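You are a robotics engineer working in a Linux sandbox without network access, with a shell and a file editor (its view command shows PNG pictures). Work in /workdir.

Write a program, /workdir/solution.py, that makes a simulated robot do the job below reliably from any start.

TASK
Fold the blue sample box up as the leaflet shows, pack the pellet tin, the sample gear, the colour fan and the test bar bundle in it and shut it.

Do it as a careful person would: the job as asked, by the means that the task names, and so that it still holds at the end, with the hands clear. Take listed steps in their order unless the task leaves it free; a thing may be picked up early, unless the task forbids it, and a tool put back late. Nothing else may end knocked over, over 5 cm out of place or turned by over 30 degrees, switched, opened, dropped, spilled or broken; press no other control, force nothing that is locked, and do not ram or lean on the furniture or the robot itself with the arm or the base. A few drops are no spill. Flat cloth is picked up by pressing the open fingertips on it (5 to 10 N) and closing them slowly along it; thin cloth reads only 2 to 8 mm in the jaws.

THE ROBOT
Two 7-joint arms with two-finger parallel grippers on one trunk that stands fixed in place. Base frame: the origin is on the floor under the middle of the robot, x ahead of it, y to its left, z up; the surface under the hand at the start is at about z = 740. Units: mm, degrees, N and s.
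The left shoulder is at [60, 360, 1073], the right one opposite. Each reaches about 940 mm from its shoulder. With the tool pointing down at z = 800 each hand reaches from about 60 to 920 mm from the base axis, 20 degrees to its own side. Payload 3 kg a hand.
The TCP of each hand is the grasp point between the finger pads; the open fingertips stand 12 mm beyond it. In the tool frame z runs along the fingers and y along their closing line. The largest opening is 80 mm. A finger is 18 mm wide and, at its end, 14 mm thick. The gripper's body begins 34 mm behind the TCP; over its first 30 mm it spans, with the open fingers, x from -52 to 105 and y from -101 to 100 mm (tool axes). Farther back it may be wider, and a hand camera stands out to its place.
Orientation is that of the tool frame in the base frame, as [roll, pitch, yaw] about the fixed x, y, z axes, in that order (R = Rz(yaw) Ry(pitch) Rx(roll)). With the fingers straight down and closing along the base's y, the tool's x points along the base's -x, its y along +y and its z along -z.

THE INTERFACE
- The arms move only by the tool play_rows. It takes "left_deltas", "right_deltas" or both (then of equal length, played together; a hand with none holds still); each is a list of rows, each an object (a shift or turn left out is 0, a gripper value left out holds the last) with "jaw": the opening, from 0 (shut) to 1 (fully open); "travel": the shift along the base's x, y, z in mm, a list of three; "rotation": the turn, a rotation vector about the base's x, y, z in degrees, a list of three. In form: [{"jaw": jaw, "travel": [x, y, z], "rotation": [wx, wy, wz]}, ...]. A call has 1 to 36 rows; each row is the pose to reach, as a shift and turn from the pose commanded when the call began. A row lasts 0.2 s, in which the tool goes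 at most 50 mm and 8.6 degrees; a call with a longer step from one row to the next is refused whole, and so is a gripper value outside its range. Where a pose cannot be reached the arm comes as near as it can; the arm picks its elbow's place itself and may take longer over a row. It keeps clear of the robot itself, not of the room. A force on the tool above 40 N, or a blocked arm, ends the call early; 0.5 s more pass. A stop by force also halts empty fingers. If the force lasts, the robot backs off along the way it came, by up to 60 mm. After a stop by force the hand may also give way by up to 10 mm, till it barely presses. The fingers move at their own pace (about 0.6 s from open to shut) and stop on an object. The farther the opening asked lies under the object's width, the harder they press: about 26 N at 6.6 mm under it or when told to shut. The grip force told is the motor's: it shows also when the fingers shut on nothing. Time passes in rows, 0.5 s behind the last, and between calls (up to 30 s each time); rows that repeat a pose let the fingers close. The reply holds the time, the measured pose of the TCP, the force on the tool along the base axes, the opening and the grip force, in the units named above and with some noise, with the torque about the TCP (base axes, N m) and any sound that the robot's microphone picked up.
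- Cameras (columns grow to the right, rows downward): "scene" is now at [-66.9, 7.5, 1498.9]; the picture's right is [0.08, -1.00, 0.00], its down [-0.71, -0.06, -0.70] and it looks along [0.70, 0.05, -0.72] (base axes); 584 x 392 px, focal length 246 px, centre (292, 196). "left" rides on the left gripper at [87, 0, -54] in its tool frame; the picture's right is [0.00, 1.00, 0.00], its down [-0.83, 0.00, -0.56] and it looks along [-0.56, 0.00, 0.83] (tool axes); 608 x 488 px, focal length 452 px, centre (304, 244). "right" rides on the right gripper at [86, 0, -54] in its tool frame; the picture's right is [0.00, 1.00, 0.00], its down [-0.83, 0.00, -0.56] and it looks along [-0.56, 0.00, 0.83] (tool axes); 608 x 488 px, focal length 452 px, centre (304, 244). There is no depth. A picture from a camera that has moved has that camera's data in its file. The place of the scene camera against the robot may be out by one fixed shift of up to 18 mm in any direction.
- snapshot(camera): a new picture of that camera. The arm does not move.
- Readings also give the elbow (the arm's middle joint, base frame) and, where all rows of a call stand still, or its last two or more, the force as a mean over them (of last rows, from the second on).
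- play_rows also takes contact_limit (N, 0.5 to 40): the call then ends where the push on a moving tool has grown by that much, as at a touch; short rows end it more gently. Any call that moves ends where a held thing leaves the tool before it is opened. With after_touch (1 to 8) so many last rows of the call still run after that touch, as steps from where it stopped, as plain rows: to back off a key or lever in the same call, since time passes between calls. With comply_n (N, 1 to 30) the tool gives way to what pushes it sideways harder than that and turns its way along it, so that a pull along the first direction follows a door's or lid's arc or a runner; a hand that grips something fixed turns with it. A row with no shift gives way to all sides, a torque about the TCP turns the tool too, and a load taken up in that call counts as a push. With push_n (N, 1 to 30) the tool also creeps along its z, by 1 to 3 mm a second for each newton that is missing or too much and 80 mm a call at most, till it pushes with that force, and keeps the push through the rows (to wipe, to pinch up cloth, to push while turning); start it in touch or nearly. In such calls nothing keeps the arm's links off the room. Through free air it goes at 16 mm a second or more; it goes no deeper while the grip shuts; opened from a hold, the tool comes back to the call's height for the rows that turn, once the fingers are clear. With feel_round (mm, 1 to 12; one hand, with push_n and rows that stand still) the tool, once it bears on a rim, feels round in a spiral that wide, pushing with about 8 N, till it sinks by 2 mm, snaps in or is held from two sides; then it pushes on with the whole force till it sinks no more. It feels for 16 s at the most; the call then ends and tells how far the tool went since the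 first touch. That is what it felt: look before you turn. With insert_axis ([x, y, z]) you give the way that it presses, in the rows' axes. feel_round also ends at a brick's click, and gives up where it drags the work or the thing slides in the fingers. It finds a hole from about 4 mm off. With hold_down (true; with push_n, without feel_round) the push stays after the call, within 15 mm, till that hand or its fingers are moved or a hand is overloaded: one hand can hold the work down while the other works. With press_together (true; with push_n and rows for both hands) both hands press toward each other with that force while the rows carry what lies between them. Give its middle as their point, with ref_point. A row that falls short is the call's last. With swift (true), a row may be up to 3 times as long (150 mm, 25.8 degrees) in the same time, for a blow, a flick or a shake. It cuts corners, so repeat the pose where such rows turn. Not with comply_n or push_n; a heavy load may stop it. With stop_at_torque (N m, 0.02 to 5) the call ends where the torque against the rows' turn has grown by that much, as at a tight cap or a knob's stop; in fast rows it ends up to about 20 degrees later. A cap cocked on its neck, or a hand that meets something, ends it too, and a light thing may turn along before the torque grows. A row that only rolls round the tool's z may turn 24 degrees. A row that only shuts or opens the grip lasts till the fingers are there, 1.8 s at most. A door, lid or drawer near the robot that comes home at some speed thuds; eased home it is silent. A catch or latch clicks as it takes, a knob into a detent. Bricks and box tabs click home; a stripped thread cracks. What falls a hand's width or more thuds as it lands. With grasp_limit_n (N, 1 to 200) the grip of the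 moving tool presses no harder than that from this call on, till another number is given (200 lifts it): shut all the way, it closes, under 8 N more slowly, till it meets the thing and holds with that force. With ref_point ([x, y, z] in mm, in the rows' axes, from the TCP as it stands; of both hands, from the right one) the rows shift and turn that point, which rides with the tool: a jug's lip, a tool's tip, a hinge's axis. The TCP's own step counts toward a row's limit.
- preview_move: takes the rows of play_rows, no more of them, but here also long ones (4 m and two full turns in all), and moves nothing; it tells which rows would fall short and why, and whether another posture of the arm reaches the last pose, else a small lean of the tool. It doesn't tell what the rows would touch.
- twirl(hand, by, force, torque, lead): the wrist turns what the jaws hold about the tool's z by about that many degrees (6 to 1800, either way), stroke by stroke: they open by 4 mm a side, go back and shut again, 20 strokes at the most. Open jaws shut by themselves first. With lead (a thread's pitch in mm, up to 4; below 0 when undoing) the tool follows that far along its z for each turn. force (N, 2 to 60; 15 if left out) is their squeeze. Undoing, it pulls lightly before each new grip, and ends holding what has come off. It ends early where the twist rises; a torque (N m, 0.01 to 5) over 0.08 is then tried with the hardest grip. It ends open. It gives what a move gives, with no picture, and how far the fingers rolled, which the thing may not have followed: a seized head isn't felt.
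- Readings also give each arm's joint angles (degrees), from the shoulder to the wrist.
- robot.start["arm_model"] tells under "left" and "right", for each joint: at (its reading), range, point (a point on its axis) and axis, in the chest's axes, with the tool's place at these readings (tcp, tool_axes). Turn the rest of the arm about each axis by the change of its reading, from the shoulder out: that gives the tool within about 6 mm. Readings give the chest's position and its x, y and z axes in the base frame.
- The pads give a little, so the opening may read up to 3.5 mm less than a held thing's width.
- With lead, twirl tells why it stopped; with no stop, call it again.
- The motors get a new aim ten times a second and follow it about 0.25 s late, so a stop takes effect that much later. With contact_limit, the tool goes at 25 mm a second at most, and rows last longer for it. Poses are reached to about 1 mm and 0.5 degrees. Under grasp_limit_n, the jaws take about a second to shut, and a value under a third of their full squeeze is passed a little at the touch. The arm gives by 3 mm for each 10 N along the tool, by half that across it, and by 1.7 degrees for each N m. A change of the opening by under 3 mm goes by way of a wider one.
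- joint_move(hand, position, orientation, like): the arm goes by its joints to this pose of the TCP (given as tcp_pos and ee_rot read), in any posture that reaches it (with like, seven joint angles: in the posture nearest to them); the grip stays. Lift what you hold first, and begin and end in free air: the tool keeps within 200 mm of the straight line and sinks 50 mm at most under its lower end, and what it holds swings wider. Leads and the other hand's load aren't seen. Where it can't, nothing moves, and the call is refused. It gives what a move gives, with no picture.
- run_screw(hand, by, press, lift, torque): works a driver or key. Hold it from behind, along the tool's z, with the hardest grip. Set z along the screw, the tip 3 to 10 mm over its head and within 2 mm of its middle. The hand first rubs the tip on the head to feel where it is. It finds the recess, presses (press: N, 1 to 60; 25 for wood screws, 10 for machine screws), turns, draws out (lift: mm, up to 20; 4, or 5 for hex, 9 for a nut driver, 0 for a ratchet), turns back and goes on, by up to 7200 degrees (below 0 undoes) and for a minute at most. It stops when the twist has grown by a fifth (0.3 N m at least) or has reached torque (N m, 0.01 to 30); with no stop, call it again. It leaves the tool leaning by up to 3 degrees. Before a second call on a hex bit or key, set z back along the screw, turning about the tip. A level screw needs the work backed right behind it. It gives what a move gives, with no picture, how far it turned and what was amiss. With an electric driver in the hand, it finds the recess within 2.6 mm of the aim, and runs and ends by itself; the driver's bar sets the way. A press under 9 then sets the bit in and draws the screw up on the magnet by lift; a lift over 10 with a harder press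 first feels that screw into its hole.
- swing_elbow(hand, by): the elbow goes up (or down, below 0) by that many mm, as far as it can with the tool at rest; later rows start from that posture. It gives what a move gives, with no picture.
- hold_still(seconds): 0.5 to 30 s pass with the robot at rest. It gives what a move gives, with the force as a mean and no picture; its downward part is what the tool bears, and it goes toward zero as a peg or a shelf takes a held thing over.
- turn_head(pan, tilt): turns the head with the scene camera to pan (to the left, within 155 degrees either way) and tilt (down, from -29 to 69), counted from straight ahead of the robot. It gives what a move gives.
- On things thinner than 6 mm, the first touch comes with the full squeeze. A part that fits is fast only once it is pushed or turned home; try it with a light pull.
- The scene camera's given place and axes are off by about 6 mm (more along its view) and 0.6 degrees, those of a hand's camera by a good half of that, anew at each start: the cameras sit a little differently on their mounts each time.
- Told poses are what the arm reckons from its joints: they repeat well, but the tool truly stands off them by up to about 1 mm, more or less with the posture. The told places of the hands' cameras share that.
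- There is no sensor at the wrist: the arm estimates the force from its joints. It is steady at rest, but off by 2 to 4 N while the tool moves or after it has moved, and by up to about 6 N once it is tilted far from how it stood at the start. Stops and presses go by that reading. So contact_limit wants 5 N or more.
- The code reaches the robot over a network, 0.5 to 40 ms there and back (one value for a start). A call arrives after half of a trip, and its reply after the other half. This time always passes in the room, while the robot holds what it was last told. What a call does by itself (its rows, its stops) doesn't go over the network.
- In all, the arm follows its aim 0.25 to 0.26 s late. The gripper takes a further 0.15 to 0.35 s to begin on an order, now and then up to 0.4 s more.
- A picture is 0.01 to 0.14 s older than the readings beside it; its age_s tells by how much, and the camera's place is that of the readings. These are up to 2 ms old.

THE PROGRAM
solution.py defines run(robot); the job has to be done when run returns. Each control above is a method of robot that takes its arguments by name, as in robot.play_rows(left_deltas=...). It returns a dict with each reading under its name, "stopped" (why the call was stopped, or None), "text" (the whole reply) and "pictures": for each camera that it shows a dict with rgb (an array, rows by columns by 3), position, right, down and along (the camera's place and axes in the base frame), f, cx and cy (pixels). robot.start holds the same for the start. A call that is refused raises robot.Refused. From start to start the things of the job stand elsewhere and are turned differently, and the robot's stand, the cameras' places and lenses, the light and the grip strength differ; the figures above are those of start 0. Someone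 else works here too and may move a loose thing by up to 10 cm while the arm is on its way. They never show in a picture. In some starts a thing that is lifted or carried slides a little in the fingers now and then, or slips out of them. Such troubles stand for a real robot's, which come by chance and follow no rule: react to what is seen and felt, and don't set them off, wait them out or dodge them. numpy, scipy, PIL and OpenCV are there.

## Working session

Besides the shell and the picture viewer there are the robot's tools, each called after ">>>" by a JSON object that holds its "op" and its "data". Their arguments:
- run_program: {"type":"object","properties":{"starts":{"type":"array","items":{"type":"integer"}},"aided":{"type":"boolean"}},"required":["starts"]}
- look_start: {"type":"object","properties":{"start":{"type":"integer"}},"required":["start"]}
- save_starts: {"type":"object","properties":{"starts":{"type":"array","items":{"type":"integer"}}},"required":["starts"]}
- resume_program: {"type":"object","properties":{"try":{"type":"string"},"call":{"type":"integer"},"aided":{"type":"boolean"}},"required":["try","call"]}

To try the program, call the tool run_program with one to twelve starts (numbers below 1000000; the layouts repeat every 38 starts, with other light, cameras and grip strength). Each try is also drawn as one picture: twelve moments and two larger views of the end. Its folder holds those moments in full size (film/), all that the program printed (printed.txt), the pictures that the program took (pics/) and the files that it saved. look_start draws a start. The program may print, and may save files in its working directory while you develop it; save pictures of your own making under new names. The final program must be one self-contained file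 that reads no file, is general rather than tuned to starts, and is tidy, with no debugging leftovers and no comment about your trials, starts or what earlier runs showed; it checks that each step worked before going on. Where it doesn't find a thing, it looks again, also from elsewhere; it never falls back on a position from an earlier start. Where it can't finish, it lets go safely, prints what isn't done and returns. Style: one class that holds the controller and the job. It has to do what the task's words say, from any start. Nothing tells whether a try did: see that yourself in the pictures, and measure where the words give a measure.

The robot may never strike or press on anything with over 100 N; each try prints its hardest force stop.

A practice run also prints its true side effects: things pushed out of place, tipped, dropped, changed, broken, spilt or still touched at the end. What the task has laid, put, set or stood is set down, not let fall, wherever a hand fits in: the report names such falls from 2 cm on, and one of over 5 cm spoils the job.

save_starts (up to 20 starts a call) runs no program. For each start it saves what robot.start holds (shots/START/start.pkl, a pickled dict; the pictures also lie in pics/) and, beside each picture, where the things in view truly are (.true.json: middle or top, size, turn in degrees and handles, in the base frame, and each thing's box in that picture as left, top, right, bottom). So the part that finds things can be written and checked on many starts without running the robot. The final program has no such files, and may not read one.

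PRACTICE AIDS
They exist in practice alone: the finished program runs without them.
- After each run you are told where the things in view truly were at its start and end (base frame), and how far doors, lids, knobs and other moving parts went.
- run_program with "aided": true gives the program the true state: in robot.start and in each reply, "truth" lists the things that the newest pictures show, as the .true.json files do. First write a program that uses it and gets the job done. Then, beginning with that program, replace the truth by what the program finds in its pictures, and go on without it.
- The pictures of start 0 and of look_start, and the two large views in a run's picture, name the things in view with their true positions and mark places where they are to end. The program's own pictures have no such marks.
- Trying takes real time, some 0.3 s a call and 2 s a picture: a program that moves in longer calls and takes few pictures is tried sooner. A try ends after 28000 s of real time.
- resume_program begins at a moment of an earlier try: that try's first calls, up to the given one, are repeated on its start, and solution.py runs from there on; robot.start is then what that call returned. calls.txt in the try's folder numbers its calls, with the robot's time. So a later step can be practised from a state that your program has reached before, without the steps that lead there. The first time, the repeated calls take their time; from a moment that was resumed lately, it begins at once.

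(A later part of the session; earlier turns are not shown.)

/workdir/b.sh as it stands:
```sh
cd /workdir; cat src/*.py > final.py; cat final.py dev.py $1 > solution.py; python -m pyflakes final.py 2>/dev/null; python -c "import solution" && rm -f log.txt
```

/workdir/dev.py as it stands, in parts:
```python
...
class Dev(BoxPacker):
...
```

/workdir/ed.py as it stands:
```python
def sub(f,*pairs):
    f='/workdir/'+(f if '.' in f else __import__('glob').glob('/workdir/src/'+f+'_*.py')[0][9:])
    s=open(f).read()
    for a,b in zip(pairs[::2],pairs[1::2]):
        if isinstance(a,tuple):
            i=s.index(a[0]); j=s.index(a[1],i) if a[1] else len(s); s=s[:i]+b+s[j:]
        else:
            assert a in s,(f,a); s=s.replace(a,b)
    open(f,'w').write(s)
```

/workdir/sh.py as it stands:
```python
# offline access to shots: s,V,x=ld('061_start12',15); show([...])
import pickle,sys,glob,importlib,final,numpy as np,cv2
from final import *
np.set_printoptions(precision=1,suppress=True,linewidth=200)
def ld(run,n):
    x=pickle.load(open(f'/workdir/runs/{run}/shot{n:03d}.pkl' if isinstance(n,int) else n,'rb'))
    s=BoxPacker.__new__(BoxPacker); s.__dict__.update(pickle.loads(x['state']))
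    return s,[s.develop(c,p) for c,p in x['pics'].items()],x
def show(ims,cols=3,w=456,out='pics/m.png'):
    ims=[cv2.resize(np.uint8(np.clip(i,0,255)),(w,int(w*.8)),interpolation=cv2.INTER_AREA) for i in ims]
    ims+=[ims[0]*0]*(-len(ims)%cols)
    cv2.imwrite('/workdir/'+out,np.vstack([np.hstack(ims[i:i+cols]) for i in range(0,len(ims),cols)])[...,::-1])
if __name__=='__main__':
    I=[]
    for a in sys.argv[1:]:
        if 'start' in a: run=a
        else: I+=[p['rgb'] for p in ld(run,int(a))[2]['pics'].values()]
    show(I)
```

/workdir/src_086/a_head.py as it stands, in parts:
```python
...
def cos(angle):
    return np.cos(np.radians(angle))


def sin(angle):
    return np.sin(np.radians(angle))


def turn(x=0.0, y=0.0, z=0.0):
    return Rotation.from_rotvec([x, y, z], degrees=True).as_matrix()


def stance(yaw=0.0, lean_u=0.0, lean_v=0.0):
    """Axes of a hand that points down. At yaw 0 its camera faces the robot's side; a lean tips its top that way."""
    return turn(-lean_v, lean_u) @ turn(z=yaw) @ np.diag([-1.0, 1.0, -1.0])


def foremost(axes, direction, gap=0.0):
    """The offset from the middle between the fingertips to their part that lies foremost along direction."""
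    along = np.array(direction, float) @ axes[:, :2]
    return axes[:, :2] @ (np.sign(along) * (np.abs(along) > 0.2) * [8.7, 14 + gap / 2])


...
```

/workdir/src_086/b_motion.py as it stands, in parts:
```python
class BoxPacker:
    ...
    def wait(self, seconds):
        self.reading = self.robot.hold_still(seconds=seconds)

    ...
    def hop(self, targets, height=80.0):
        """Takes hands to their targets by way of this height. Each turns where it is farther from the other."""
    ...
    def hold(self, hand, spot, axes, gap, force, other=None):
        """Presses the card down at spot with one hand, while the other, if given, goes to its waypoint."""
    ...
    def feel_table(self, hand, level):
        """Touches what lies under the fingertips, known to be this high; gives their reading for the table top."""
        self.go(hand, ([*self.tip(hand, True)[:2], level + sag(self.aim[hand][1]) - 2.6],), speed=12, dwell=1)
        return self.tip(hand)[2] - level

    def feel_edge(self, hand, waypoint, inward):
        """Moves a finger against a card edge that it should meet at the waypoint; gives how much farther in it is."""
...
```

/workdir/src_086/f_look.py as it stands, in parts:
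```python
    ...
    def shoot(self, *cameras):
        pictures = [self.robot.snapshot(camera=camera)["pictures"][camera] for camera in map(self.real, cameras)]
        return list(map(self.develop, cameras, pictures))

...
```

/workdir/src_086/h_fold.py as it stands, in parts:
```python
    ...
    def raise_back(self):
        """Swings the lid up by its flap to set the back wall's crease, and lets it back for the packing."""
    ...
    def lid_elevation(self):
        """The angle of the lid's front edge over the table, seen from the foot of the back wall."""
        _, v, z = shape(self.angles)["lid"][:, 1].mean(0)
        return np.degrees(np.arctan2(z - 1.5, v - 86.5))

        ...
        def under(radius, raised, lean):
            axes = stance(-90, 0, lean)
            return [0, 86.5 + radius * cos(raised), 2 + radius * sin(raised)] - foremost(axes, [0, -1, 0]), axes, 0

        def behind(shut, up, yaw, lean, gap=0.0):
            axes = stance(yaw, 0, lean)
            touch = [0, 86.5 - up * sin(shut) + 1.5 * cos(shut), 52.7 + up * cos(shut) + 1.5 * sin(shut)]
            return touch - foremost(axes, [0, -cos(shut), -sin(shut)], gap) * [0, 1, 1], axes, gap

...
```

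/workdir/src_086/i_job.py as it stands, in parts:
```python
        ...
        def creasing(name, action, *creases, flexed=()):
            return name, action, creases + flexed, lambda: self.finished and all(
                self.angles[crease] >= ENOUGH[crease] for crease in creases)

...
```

View /workdir/runs/002_start0/pics/003_left.png

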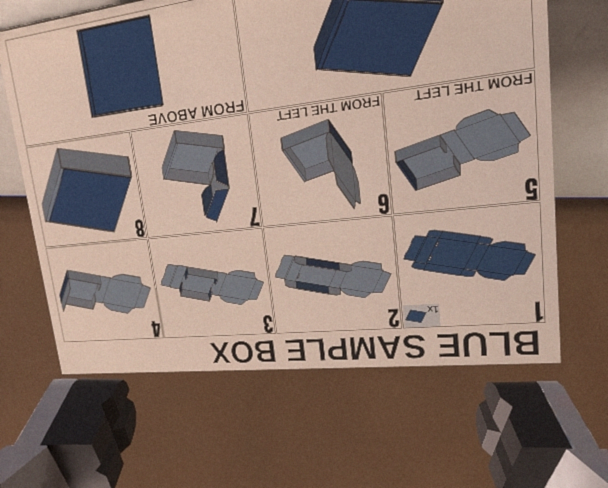

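```bash
cd /workdir && python - <<'EOF'
from ed import sub
sub('h', '''    def raise_back(self):
        """Swings the lid up by its flap to set the back wall's crease, and lets it back for the packing."""
''', '''    def hold_side(self, other):
        self.hold("right", (-91.5, -15, 52), stance(0, -15), 80, (0, 0, -22), other)

    @staticmethod
    def at_lid(radius, raised, lean, lift=2.0):
        """A waypoint that puts the fingertips' leading edge on an arc about the foot of the back wall."""
        axes = stance(-90, 0, lean)
        return [0, 86.5 + radius * cos(raised), lift + radius * sin(raised)] - foremost(axes, [0, -1, 0]), axes, 0

    def fold_back(self):
        """Prises the lid up by the flap's edge and swings it upright, which folds the back wall."""
        at, edge = self.at_lid, 258.0
        self.hold_side(at(edge - 11, 0, 0, 7))
        table = self.feel_table("left", 3) + 0.4
        self.go("left", at(edge - 11, 0, 0, table + 6), at(edge + 6, 0, -1.5, table + 5), speed=50)
        self.go("left", at(edge + 4, 0, -1.5, table + 0.4), speed=12)
        if self.lid_elevation() < 3:
            edge -= self.feel_edge("left", at(edge, 0, -1.5, table + 0.4), np.array([0, -1, 0]))
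        self.go("left", at(edge - 3, 0, -1.5, table), speed=12)
        prise = [(3, 2, 4), (3.5, 4, 14), (5, 8, 26), (9, 13, 36), (16, 20, 46)]
        self.go("left", *[at(edge - inset, raised, lean, table) for inset, raised, lean in prise], speed=40)
        self.go("left", *[at(236, raised, 46) for raised in range(29, 100, 10)], speed=80, dwell=5)
        self.go("left", *[at(236, raised, 46) for raised in (85, 70, 55, 40)], at(295, 40, 40), speed=120)
        self.angles["back wall"] = 30

    def lay_back(self):
        """Presses the lid, which has sprung back, down to the table that backs it while its wings are folded."""
        self.hold_side(self.at_lid(190, 65, -20))
        self.go("left", *[self.at_lid(110, raised, -0.6 * raised) for raised in range(50, 5, -10)], speed=60)
        self.go("left", self.at_lid(110, 0, 0), speed=15)
        self.wait(12)

    def raise_lid(self):
        """Swings the lid up by its flap, keeps it there to set the back wall, and lets it back for the packing."""
''', '''        self.hold("right", (-91.5, -15, 52), stance(0, -15), 80, (0, 0, -22), other=at(start, 44, 0, 60))
''', '''        self.hold_side(at(start, 44, 0, 60))
''', ('        def under(radius', '        def behind('), '',
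'''        self.go("left", under(310, max(low, 45), 30), under(290, low, 42))
        self.go("left", *[under(185,''', '''        self.go("left", self.at_lid(310, max(low, 45), 30), self.at_lid(290, low, 42))
        self.go("left", *[self.at_lid(185,''')
sub('i', '''            creasing("folding the near wing"''', '''            ("folding the back wall", self.fold_back, ("back wall",), lambda: self.lid_elevation() > 15),
            ("laying the lid back", self.lay_back, ("back wall",), lambda: self.lid_elevation() < 12),
            creasing("folding the near wing"''', 'creasing("folding the back wall", self.raise_back, "back wall")', 'creasing("raising the lid", self.raise_lid, "back wall")')
EOF
cat > x6.py <<'EOF'

_go=Dev.go
def go(s,h,*w,**k):
    if traceback.extract_stack()[-2].name in('fold_back','lay_back'):
        for p in w: _go(s,h,p,**{**k,'dwell':0})
    else: _go(s,h,*w,**k)
Dev.go=go
EOF
./b.sh x6.py; grep LOOK runs/085_start114/log.txt | cut -c1-50 | sed -n 7,10p; grep -n snapshot runs/085_start114/calls.txt | awk '{printf "%s ",$1}' | sed 's/[0-9]*://g'
```

```text
LOOK 178 372s front wall 598.5,15.9,4.9 box -0.6,1
LOOK 195 412s front wall 602.6,16.6,4.6 box -0.6,0
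LOOK 215 458s near wing 603.8,17.1,4.5 box -1.1,0.
LOOK 234 502s far wing 602.7,19.3,5.0 box -0.7,0.6
3 4 5 9 10 13 15 17 25 28 30 32 40 43 45 47 55 58 60 62 70 74 75 76 86 87 88 106 107 108 126 127 128 142 143 144 158 159 160 176 177 178 193 194 195 213 214 215 232 233 234 252 253 254 268 269 270 273 275 277 285 287 288 289 292 294 296 304 307 308 309 312 314 316 324 327 329 331 340 344 345 346 349 351 353 362 366 367 368 393 394 395 
```

```bash
cd /workdir && cat >> x6.py <<'EOF'
_steps=Dev.steps
Dev.steps=lambda s:_steps(s)[7:]
EOF
./b.sh x6.py
```

```text
(no output)
```

>>> {"op": "resume_program", "data": {"try": "085_start114", "call": 195, "aided": true}}

```text
start 114: the program ran to its end; ended at 963 s after 277 calls; force stops 0; side effects: none; picture: runs/086_start114/film.png
truly, at the start (base frame, mm): blue sample box middle [618.0, 35.0, 741.0], turned 16.0 degrees; pellet tin middle [589.0, -271.0, 749.0], turned -36.0 degrees; blue sample box inside top [617.0, 37.0, 743.0], turned 16.0 degrees; sample gear middle [726.0, -230.0, 748.0], turned 174.0 degrees; colour fan middle [639.0, 438.0, 748.0], turned -140.0 degrees; test bar bundle middle [752.0, 361.0, 748.0], turned -43.0 degrees; blue sample box left front ear middle [536.0, -105.0, 741.0], turned to -0.0 degrees (shut 90.0, open 0.0); blue sample box inner wall middle [664.0, -128.0, 741.0], turned to 0.0 degrees (shut 90.0, open 0.0); blue sample box wall top middle [657.0, -100.0, 741.0], turned to -0.0 degrees (shut 90.0, open 0.0); blue sample box front wall middle [649.0, -73.0, 741.0], turned to -0.0 degrees (shut 90.0, open 0.0); blue sample box left lid wing middle [454.0, 220.0, 741.0], turned to 0.0 degrees (shut 90.0, open 0.0); blue sample box left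 side middle [505.0, 3.0, 741.0], turned to 0.0 degrees (shut 90.0, open 0.0); blue sample box lid flap middle [530.0, 345.0, 741.0], turned to 0.0 degrees (shut 90.0, open 0.0); blue sample box lid middle [558.0, 246.0, 741.0], turned to 0.0 degrees (shut 90.0, open 0.0); blue sample box right front ear middle [761.0, -41.0, 741.0], turned to -0.0 degrees (shut 90.0, open 0.0); blue sample box left back ear middle [475.0, 111.0, 741.0], turned to 0.0 degrees (shut 90.0, open 0.0)
truly, at the end (base frame, mm): blue sample box middle [602.0, 10.0, 741.0], turned 2.0 degrees
truly, parts that move: blue sample box left front ear turns from 90 (shut) to 0 (open) degrees: -0 at the start, -52 to 155.9 on the way, 89.6 at the end; blue sample box inner wall turns from 90 (shut) to 0 (open) degrees: 0 at the start, 0 to 110.4 on the way, 90.1 at the end; blue sample box wall top turns from 90 (shut) to 0 (open) degrees: -0 at the start, -0 to 99.5 on the way, 89.1 at the end; blue sample box front wall turns from 90 (shut) to 0 (open) degrees: -0 at the start, -0.1 to 90.5 on the way, 89.4 at the end; blue sample box left lid wing turns from 90 (shut) to 0 (open) degrees: 0 at the start, -0.3 to 160.9 on the way, 95.4 at the end; blue sample box left side turns from 90 (shut) to 0 (open) degrees: 0 at the start, -0.1 to 154.2 on the way, 89.7 at the end; blue sample box lid flap turns from 90 (shut) to 0 (open) degrees: 0 at the start, -0.1 to 106.3 on the way, 85.1 at the end; blue sample box lid turns from 90 (shut) to 0 (open) degrees: 0 at the start, -0.1 to 94.6 on the way, 94.6 at the end
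```

```bash
cd /workdir && sed -n 4,56p runs/086_start114/log.txt | cut -c1-120 | sed 's/ NS=.*IW=[0-9/]*//'; grep -v '^    ' runs/086_start114/log.txt | sed 's/ NS=.*IW=[0-9/]*//' | grep -v "PICK\|PUT\|joint" | tail -19
```

```text
    197 420s l[-0.1,342.3,6.9]F[2,1,0]g0 r[-91.2,-15.7,58.8]F[0,1,3]g80 box -0.6,0.4,-0.2 NS=90 NBE=93
    198 421s r[-92.7,-15.1,52.4]F[1,0,13]g80 box -0.9,0.4,-0.2
    199 422s r[-92.1,-15.0,52.2]F[-0,0,22]g80 box -0.6,0.4,-0.2
    200 424s l[0.3,342.5,3.2]F[0,2,5]g0 box -0.6,0.4,-0.2
  table 0.2
    201 424s l[-0.3,341.9,6.5]F[2,1,0]g0 box -0.6,0.4,-0.2
    202 425s l[0.4,359.6,6.0]F[2,0,-2]g0 box -0.7,0.4,-0.2
    203 426s l[0.2,357.1,1.5]F[0,1,-0]g0 box -0.7,0.4,-0.2
    204 428s l[0.3,352.6,1.0]F[1,5,-0]g0 box -0.6,0.4,-0.3
  edge 0.5 box -0.6,0.4,-0.3
    205 428s l[0.4,352.6,1.2]F[2,7,-1]g0 box -0.7,0.4,-0.3
    206 430s l[0.5,352.0,8.6]F[2,7,-1]g0 box -0.7,-0.5,-0.4
    207 431s l[1.1,350.7,16.8]F[3,6,1]g0 box -0.7,-0.7,-0.4 BW=2 LID=3
    208 432s l[1.5,347.0,33.8]F[3,8,-0]g0 box -0.7,-1.6,-0.6 LID=6
    209 433s l[1.9,341.0,53.4]F[6,12,2]g0 box -0.6,-1.7,-0.6 LID=11 FL=6
    210 434s l[1.1,321.2,79.0]F[6,7,-0]g0 box -0.9,-2.6,-0.7 LID=14 FL=41
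    211 435s l[0.3,300.0,111.3]F[4,6,1]g0 box -0.8,-1.7,-0.5 LID=16 FL=53
    212 436s l[0.4,277.4,144.1]F[1,4,1]g0 box -0.7,-1.7,-0.5 LID=24 FL=49
    213 437s l[-0.2,248.3,174.0]F[4,2,0]g0 box -0.7,-1.7,-0.5 LID=38 FL=39
    214 438s l[0.1,214.3,198.2]F[1,3,-2]g0 box -0.8,-1.7,-0.4 BW=11 LID=48 FL=34
    215 440s l[-0.1,177.2,216.0]F[3,1,-1]g0 box -0.7,-1.6,-0.6 FBE=94 BW=0
    216 441s l[0.4,137.6,227.1]F[3,1,0]g0 box -0.7,-1.6,-0.6
    217 442s l[0.2,97.5,232.1]F[2,1,-1]g0 box -0.7,-1.6,-0.6
    218 443s l[0.1,55.4,228.9]F[3,1,-0]g0 box -0.7,-1.5,-0.5
    219 444s l[0.4,113.6,230.4]F[2,2,-1]g0 box -0.7,-1.4,-0.5
    220 446s l[0.2,172.9,217.4]F[3,2,-0]g0 box -0.7,-1.4,-0.5
    221 447s l[0.3,228.4,188.4]F[2,1,-1]g0 box -0.7,-1.5,-0.5 LID=11 FL=24
    222 448s l[-0.5,273.4,147.6]F[3,1,2]g0 box -0.7,-1.5,-0.5
    223 450s l[0.7,319.6,186.1]F[3,1,0]g0 box -0.7,-1.5,-0.5
    224 451s r[-92.8,-15.7,52.5]F[-0,1,3]g80 box -0.6,-1.5,-0.5
    225 456s l[-0.0,289.6,229.6]F[1,3,2]g80 r[-0.4,-149.9,230.4]F[0,1,1]g80 box -0.7,-1.5,-0.5
   joint_move left [-63.1, 6.3, 69.6, 129.8, -7.9, 48.4, -73.3] [-21.8, 2.4, 27.9, 130.1, -1.3, 47.8, -77.9]
LOOK 232 459s back wall 602.1,15.4,4.3 box -0.1,-0.3,-0.2 q0.45 NS=95/90 FS=93/90 NFE=90/90 FFE=89/90 NBE=92/93 FBE=91/9
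    233 468s l[0.0,175.1,177.1]F[2,1,0]g0 r[-91.7,-14.6,59.0]F[-0,1,2]g80 box -0.0,-0.2,-0.2
    234 470s r[-92.1,-15.2,52.3]F[1,0,12]g80 box -0.4,-0.2,-0.2
    235 471s r[-92.3,-15.2,52.0]F[0,0,23]g80 box -0.5,-0.2,-0.3
  !!handgap 5
    236 473s l[-0.5,164.7,90.9]F[1,3,1]g0 box -0.5,-0.2,-0.3
    237 474s l[-0.3,178.7,77.2]F[2,1,0]g0 box -0.5,-0.2,-0.3
    238 475s l[0.3,189.4,60.6]F[-1,1,1]g0 box -0.0,-0.2,-0.2
    239 476s l[-0.3,197.7,42.1]F[2,1,2]g0 box -0.1,-0.3,-0.2
    240 477s l[0.1,203.6,22.5]F[0,0,0]g0 box -0.0,-0.3,-0.2
    241 479s l[-0.3,204.9,3.3]F[1,1,3]g0 box -0.0,-0.3,-0.2 LID=-0
    held 0,1,3 0,2,22 FL=24
    243 493s r[-91.6,-14.8,52.9]F[-1,1,3]g80 box 0.0,0.5,-0.2
    244 498s l[-0.3,289.9,230.8]F[1,2,-0]g80 r[0.2,-150.4,230.2]F[-2,-1,-0]g80 box 0.1,-0.3,-0.3 LID=4
   joint_move left [-33.4, 2.7, 39.7, 130.0, -2.7, 47.5, -77.7] [-15.2, 2.2, 21.4, 130.1, -1.4, 47.5, -78.6]
LOOK 248 499s back wall 603.0,15.9,4.3 box -0.8,-0.7,-0.3 q0.65 NS=93/89 FS=94/90 NFE=90/90 FFE=89/90 NBE=92/93 FBE=91/9
    249 506s l[50.0,249.7,12.0]F[-1,1,1]g80 r[-128.2,232.5,7.1]F[-0,0,2]g0 box -0.5,-0.0,0.0 BW=-2
    250 508s l[49.9,250.2,6.7]F[-4,5,21]g80 box -0.4,0.1,0.0 LID=2 FL=18
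    251 509s l[49.8,250.2,6.4]F[1,3,30]g80 box -0.4,0.1,0.0
    252 511s r[-128.4,231.8,2.8]F[0,0,4]g0 box -0.4,0.1,0.0
  table -0.2
  !!handgap 7
LOOK 268 545s near wing 604.1,16.1,4.6 box -0.6,0.0,-0.3 q0.74 BW=3/-2 LID=0/4 FL=0/18 NW=102/96
  table -0.1
  edge -0.6 box -0.8,0.1,-0.4
LOOK 287 590s far wing 603.8,17.5,4.9 box -0.8,-0.4,-0.2 q0.73 BW=3/-2 LID=0/4 FL=0/18 NW=102/96 FWi=101/96
  table 0.2
  edge 4.6 box -0.3,-3.5,-0.0
LOOK 309 630s flap 604.9,15.0,5.0 box -0.9,-0.0,-0.2 q0.89 BW=3/-2 LID=0/4 FL=65/62 NW=102/96 FWi=102/96
LOOK 327 673s back wall 607.2,11.9,2.9 box -1.1,0.1,-0.2 q0.72 BW=39/35 LID=0/6 FL=59/57 NW=101/96 FWi=103/96
LOOK 346 708s 604.6,11.5,2.8 box -1.2,0.5,-0.2 q0.77 BW=39/35 LID=0/6 FL=61/57 NW=103/96 FWi=112/96
LOOK 367 747s 604.0,11.1,2.7 box -1.1,-0.0,-0.2 q0.74 BW=39/35 LID=0/6 FL=61/57 NW=101/96 FWi=117/96
  > 378 stopped in row 7 (left hand): the held thing left the tool; the commanded pose is now the measured one
Interrupted: stopped in row 7 (left hand): the held thing left the tool; the commanded pose is now the measured one
LOOK 383 778s 604.1,11.3,2.7 box -1.1,-0.2,-0.2 q0.78 BW=39/35 LID=0/6 FL=61/57 NW=102/96 FWi=113/96
  > 395 stopped in row 1 (left hand): the force on the tool changed by as much as was asked; the commanded pose now lies on the row's line, as far along as the tool got
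LOOK 419 844s 604.0,11.1,2.7 box -1.1,0.0,-0.2 q0.78 BW=39/35 LID=0/6 FL=61/57 NW=103/96 FWi=116/96
LOOK 441 887s 604.0,11.2,2.7 box -1.0,-0.1,-0.2 q0.80 BW=39/35 LID=0/6 FL=61/57 NW=100/96 FWi=114/96
LOOK 468 958s lid 603.4,9.6,2.5 box -0.9,0.4,-0.1 q0.91 BW=87/88 LID=91/95 FL=85/85 NW=102/95 FWi=116/96
The box is folded, packed and shut.
```

```bash
cd /workdir && cp src_086/h_fold.py src/h_fold.py && python - <<'EOF'
from ed import sub
sub('h', '''    def raise_back(self):
        """Swings the lid up by its flap to set the back wall's crease, and lets it back for the packing."""
''', '''    def fold_back(self):
        """Tilts the box by its front wall till the other hand can take the flat flap, then swings the lid upright."""
        def wall(tilt, gap, height=22.0):
            return turn(tilt) @ [-50, 5, height] - [0, 88, 0], turn(tilt) @ stance(0, -12), gap

        def flap(tilt, raised, gap, radius=232.0):
            tip = turn(tilt) @ [25, 174.5 + radius * cos(raised), 1.5 + radius * sin(raised)] - [0, 88, 0]
            return tip, stance(0, 0, 88 - tilt - raised), gap

        self.hop({"left": flap(25, -3, 70, 285), "right": wall(0, 30, 65)})
        self.go("right", wall(0, 30), speed=60)
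        self.go("right", wall(0, 0), dwell=3)
        self.go("right", *[wall(tilt, 0) for tilt in np.linspace(0, 25, 11)])
        self.go("left", flap(25, -3, 70), speed=60)
        self.go("left", flap(25, -3, 0), dwell=3)
        tilts = np.linspace(25, 0, 16)
        self.move({"left": [flap(tilt, 40 - 1.7 * tilt, 0, 233) for tilt in tilts],
                   "right": [wall(tilt, 0) for tilt in tilts]})
        self.go("left", *[flap(0, raised, 0) for raised in range(45, 91, 5)], speed=80, dwell=3)
        self.go("left", *[flap(0, raised, 0) for raised in range(80, 30, -9)], speed=120)
        self.move({"left": [flap(0, 35, 50)], "right": [wall(0, 30)]}, dwell=3)
        self.move({"left": [flap(0, 35, 50, 290)], "right": [wall(0, 30, 70)]})
        self.angles["back wall"] = 30

    def hold_side(self, other):
        self.hold("right", (-91.5, -15, 52), stance(0, -15), 80, (0, 0, -22), other)

    def lay_back(self):
        """Presses the lid, which has sprung back, down to the table that backs it while its wings are folded."""
        def at(raised, radius=115.0):
            return np.array([35, 86.5 + radius * cos(raised), 2 + radius * sin(raised)]), stance(-90, 0, -raised / 2), 0

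        self.hold_side(at(55, 200))
        self.go("left", *map(at, range(50, 5, -10)), speed=60)
        self.go("left", at(0), speed=15)
        self.wait(12)

    def raise_lid(self):
        """Swings the lid up by its flap, keeps it there to set the back wall, and lets it back for the packing."""
''', '''        self.hold("right", (-91.5, -15, 52), stance(0, -15), 80, (0, 0, -22), other=at(start, 44, 0, 60))
''', '''        self.hold_side(at(start, 44, 0, 60))
''')
EOF
cat > x6.py <<'EOF'

_mv=Dev.move
def move(s,w,*a,**k):
    if {'fold_back','lay_back'}&{f.name for f in traceback.extract_stack()[-3:-1]} and traceback.extract_stack()[-2].name!='hop':
        n=len(next(iter(w.values())))
        for i in range(0,n,4):
            _mv(s,{h:p[i:i+4] for h,p in w.items()},*a,**k)
            if n>8: s.shoot('scene')
    else: _mv(s,w,*a,**k)
Dev.move=move
_steps=Dev.steps
Dev.steps=lambda s:_steps(s)[7:10]
EOF
./b.sh x6.py
```

```text
(no output)
```

>>> {"op": "resume_program", "data": {"try": "085_start114", "call": 195, "aided": true}}

```text
start 114: the program ran to its end; ended at 543 s after 73 calls; force stops 0; side effects: none; picture: runs/087_start114/film.png
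truly, at the start (base frame, mm): blue sample box middle [618.0, 35.0, 741.0], turned 16.0 degrees; pellet tin middle [589.0, -271.0, 749.0], turned -36.0 degrees; blue sample box inside top [617.0, 37.0, 743.0], turned 16.0 degrees; sample gear middle [726.0, -230.0, 748.0], turned 174.0 degrees; colour fan middle [639.0, 438.0, 748.0], turned -140.0 degrees; test bar bundle middle [752.0, 361.0, 748.0], turned -43.0 degrees; blue sample box left front ear middle [536.0, -105.0, 741.0], turned to -0.0 degrees (shut 90.0, open 0.0); blue sample box inner wall middle [664.0, -128.0, 741.0], turned to 0.0 degrees (shut 90.0, open 0.0); blue sample box wall top middle [657.0, -100.0, 741.0], turned to -0.0 degrees (shut 90.0, open 0.0); blue sample box front wall middle [649.0, -73.0, 741.0], turned to -0.0 degrees (shut 90.0, open 0.0); blue sample box left lid wing middle [454.0, 220.0, 741.0], turned to 0.0 degrees (shut 90.0, open 0.0); blue sample box left side middle [505.0, 3.0, 741.0], turned to 0.0 degrees (shut 90.0, open 0.0); blue sample box lid flap middle [530.0, 345.0, 741.0], turned to 0.0 degrees (shut 90.0, open 0.0); blue sample box lid middle [558.0, 246.0, 741.0], turned to 0.0 degrees (shut 90.0, open 0.0); blue sample box right front ear middle [761.0, -41.0, 741.0], turned to -0.0 degrees (shut 90.0, open 0.0); blue sample box left back ear middle [475.0, 111.0, 741.0], turned to 0.0 degrees (shut 90.0, open 0.0)
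truly, at the end (base frame, mm): blue sample box middle [601.0, 18.0, 741.0], turned 5.0 degrees; pellet tin middle [595.0, -347.0, 749.0], turned -36.0 degrees; blue sample box inside top [601.0, 20.0, 743.0], turned 5.0 degrees; sample gear middle [765.0, -273.0, 748.0], turned 174.0 degrees; colour fan middle [703.0, 504.0, 748.0], turned -140.0 degrees; test bar bundle middle [785.0, 450.0, 748.0], turned -43.0 degrees
truly, parts that move: blue sample box left front ear turns from 90 (shut) to 0 (open) degrees: -0 at the start, -0 to 90 on the way, 89.6 at the end; blue sample box inner wall turns from 90 (shut) to 0 (open) degrees: 0 at the start, 0 to 90.9 on the way, 90.2 at the end; blue sample box wall top turns from 90 (shut) to 0 (open) degrees: -0 at the start, -0 to 90.2 on the way, 89 at the end; blue sample box front wall turns from 90 (shut) to 0 (open) degrees: -0 at the start, -0 to 90.4 on the way, 89.4 at the end; blue sample box left lid wing turns from 90 (shut) to 0 (open) degrees: 0 at the start, -0.4 to 161.5 on the way, 96.3 at the end; blue sample box left side turns from 90 (shut) to 0 (open) degrees: 0 at the start, 0 to 89.9 on the way, 89.1 at the end; blue sample box lid flap turns from 90 (shut) to 0 (open) degrees: 0 at the start, -1.1 to 1.3 on the way, 1.1 at the end; blue sample box lid turns from 90 (shut) to 0 (open) degrees: 0 at the start, -2.6 to 13.9 on the way, -0.5 at the end
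```

```bash
cd /workdir && sed -n 4,46p runs/087_start114/log.txt | sed 's/ NS=.*FBE=[0-9/]* FW/ FW/' | cut -c1-150; tail -2 runs/087_start114/log.txt; ls runs/087_start114/shot*
```

```text
    197 420s l[24.9,333.8,181.5]F[4,2,-1]g70 r[-50.2,-83.7,64.3]F[1,1,3]g30 box -0.6,0.4,-0.2 NS=90 NBE=93 FBE=94
    198 422s r[-50.2,-82.9,22.9]F[-1,1,2]g30 box -0.6,0.4,-0.2
    199 423s r[-50.3,-82.8,22.7]F[-1,2,1]g9 box -0.9,0.5,0.1
    200 425s r[-49.9,-85.4,22.9]F[-0,1,2]g9 box -1.0,0.3,0.3 tilt7
    202 426s r[-50.0,-89.8,22.8]F[-0,3,1]g9 box -1.6,-3.2,0.4 tilt17
    204 427s r[-50.2,-92.5,22.3]F[-1,1,1]g9 box -2.0,-6.0,0.5 tilt24
    206 429s l[25.2,285.1,162.2]F[3,3,-1]g70 box -2.0,-6.0,0.5 tilt24
    207 431s l[25.4,284.9,162.3]F[3,2,-2]g2 box -1.8,-6.7,0.5 tilt24
    208 432s l[25.2,284.7,162.8]F[3,-1,-2]g2 r[-50.0,-90.7,22.8]F[0,3,1]g9 box -1.6,-4.1,0.6 tilt20 LID=3
    210 434s l[25.5,282.3,160.9]F[3,2,-2]g2 r[-49.5,-87.6,23.1]F[-0,1,2]g9 box -1.2,-1.3,0.5 tilt15 LID=8
    212 435s l[25.4,275.8,156.9]F[4,4,-1]g2 r[-49.5,-85.5,23.1]F[-1,-3,3]g9 box -1.3,0.6,0.5 tilt8 LID=13
    214 437s l[25.6,265.3,151.5]F[3,3,-1]g2 r[-49.9,-83.1,22.9]F[-0,-3,0]g9 box -1.5,1.4,0.5
    216 439s l[25.3,202.6,203.1]F[2,2,-1]g2 box -1.7,1.5,0.6
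    218 442s l[25.6,126.9,230.4]F[2,2,-1]g2 box -1.8,1.5,0.7
    220 444s l[26.0,87.8,234.0]F[2,1,1]g2 box -1.9,1.5,0.8 LID=11
    222 446s l[25.8,225.9,187.9]F[2,1,-1]g2 box -1.6,1.5,0.5 LID=4
    223 448s l[26.3,276.8,135.4]F[3,2,1]g2 box -1.4,1.4,0.4 LID=1
    224 450s l[25.5,276.7,135.1]F[3,1,1]g50 r[-49.9,-82.7,23.0]F[-0,1,1]g30 box -1.6,0.6,0.5
    225 451s l[25.4,324.7,167.7]F[2,1,-0]g50 r[-50.5,-83.0,70.3]F[0,1,1]g30 box -1.6,1.3,0.6
    226 456s l[0.4,289.7,230.7]F[1,2,1]g80 r[0.6,-149.6,230.4]F[1,1,0]g80 box -1.6,1.3,0.6
   joint_move right [6.4, 14.9, 16.7, 113.4, -5.4, 52.6, -68.8] [3.4, 15.1, 20.0, 113.4, -6.5, 52.6, -68.0]
LOOK 230 456s back wall 601.7,17.7,5.5 box -0.8,0.2,-0.3 q0.73 FW=86/89 WT=82/89 IW=97/90 BW=30
    231 462s l[34.7,202.1,165.8]F[0,2,0]g0 r[-91.9,-14.6,59.2]F[-0,0,1]g80 box -0.8,0.2,-0.3 BW=29
    232 464s r[-91.8,-15.9,52.8]F[1,1,13]g80 box -1.7,0.2,-0.1
    233 465s r[-91.5,-15.8,52.6]F[-0,-2,22]g80 box -1.3,0.2,-0.0
    234 468s l[35.3,194.3,41.5]F[2,2,0]g0 box -1.2,0.4,-0.3 BW=19 LID=-2
    235 470s l[35.2,198.7,22.3]F[2,2,1]g0 box -1.1,0.4,-0.3 BW=10
    236 471s l[35.5,200.9,3.1]F[-2,2,4]g0 box -0.8,0.4,-0.2 BW=0 LID=-0
    held -2,2,3 0,0,23 FW=89 WT=89 IW=90
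    238 485s r[-90.7,-15.9,53.2]F[-1,0,2]g80 box -0.7,0.4,-0.2
    239 490s l[0.1,289.6,229.4]F[1,1,1]g80 r[0.9,-150.8,229.8]F[-1,2,1]g80 box -0.7,0.3,-0.3
   joint_move left [-32.4, 1.7, 38.5, 131.3, -1.7, 47.2, -77.1] [-32.4, 1.7, 38.5, 131.3, -1.7, 47.2, -77.1]
LOOK 243 492s back wall 601.9,17.3,5.4 box -0.8,0.8,-0.2 q0.94 FW=87/89 WT=82/89 IW=97/90
    244 499s l[50.1,250.1,11.4]F[-0,1,0]g80 r[-128.2,232.3,7.5]F[-0,0,1]g0 box -1.0,0.8,-0.2
    245 501s l[49.8,250.2,6.8]F[-4,2,19]g80 box -0.9,0.8,-0.2
    246 502s l[49.8,250.1,6.6]F[2,-0,27]g80 box -0.9,0.8,-0.2
    247 503s r[-128.8,232.6,2.6]F[-2,0,4]g0 box -0.9,0.8,-0.2
  table -0.4
    248 504s r[-144.5,231.7,6.1]F[1,1,1]g0 box -0.9,0.8,-0.2
    249 505s r[-142.8,232.1,1.1]F[-0,-0,0]g0 box -0.9,0.8,-0.2
    250 507s r[-138.6,232.5,0.5]F[-6,0,3]g0 box -0.9,0.8,-0.2
  edge 0.2 box -0.9,0.8,-0.2
    251 508s r[-138.5,232.4,0.5]F[-13,-1,2]g0 box -0.9,0.8,-0.2
The box is folded, packed and shut.
    265 543s l[-179.8,360.2,478.3]F[1,1,1]g80 r[-246.6,-356.3,478.4]F[1,1,0]g80 box -1.2,0.5,-0.4
runs/087_start114/shot196.pkl
runs/087_start114/shot201.pkl
runs/087_start114/shot203.pkl
runs/087_start114/shot205.pkl
runs/087_start114/shot209.pkl
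runs/087_start114/shot211.pkl
runs/087_start114/shot213.pkl
runs/087_start114/shot215.pkl
runs/087_start114/shot217.pkl
runs/087_start114/shot219.pkl
runs/087_start114/shot221.pkl
runs/087_start114/shot230.pkl
runs/087_start114/shot243.pkl
runs/087_start114/shot264.pkl
```

```bash
cd /workdir; python sh.py 087_start114 205 213 221
```

```text
(no output)
```

View /workdir/pics/m.png

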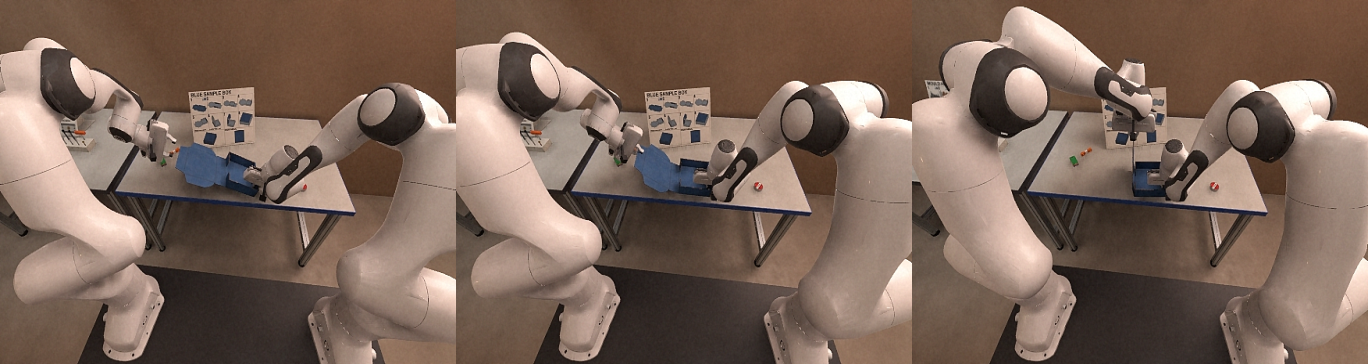

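```bash
cd /workdir && python - <<'EOF'
from ed import sub
sub('h', ('        self.hop({"left": flap(25, -3, 70, 285)', '        self.go("left", *[flap(0, raised, 0) for raised in range(80'), '''        start = self.lid_elevation() - 3
        self.hop({"left": flap(25, start, 70, 285), "right": wall(0, 30, 65)})
        self.go("right", wall(0, 30), speed=60)
        self.go("right", wall(0, 0), dwell=3)
        self.go("right", *[wall(tilt, 0) for tilt in np.linspace(0, 25, 11)])
        self.go("left", flap(25, start, 70), speed=60)
        self.go("left", flap(25, start, 0), dwell=3)
        lowering = np.linspace((25, start), (0, 40), 16)
        self.move({"left": [flap(tilt, raised, 0, 233) for tilt, raised in lowering],
                   "right": [wall(tilt, 0) for tilt, _ in lowering]})
        self.go("left", *[flap(0, raised, 0) for raised in range(45, 96, 5)], speed=80, dwell=3)
''')
sub('i', 'self.lid_elevation() < 12', 'self.lid_elevation() < 8')
EOF
./b.sh; awk 'length>120' final.py
```

```text
(no output)
```

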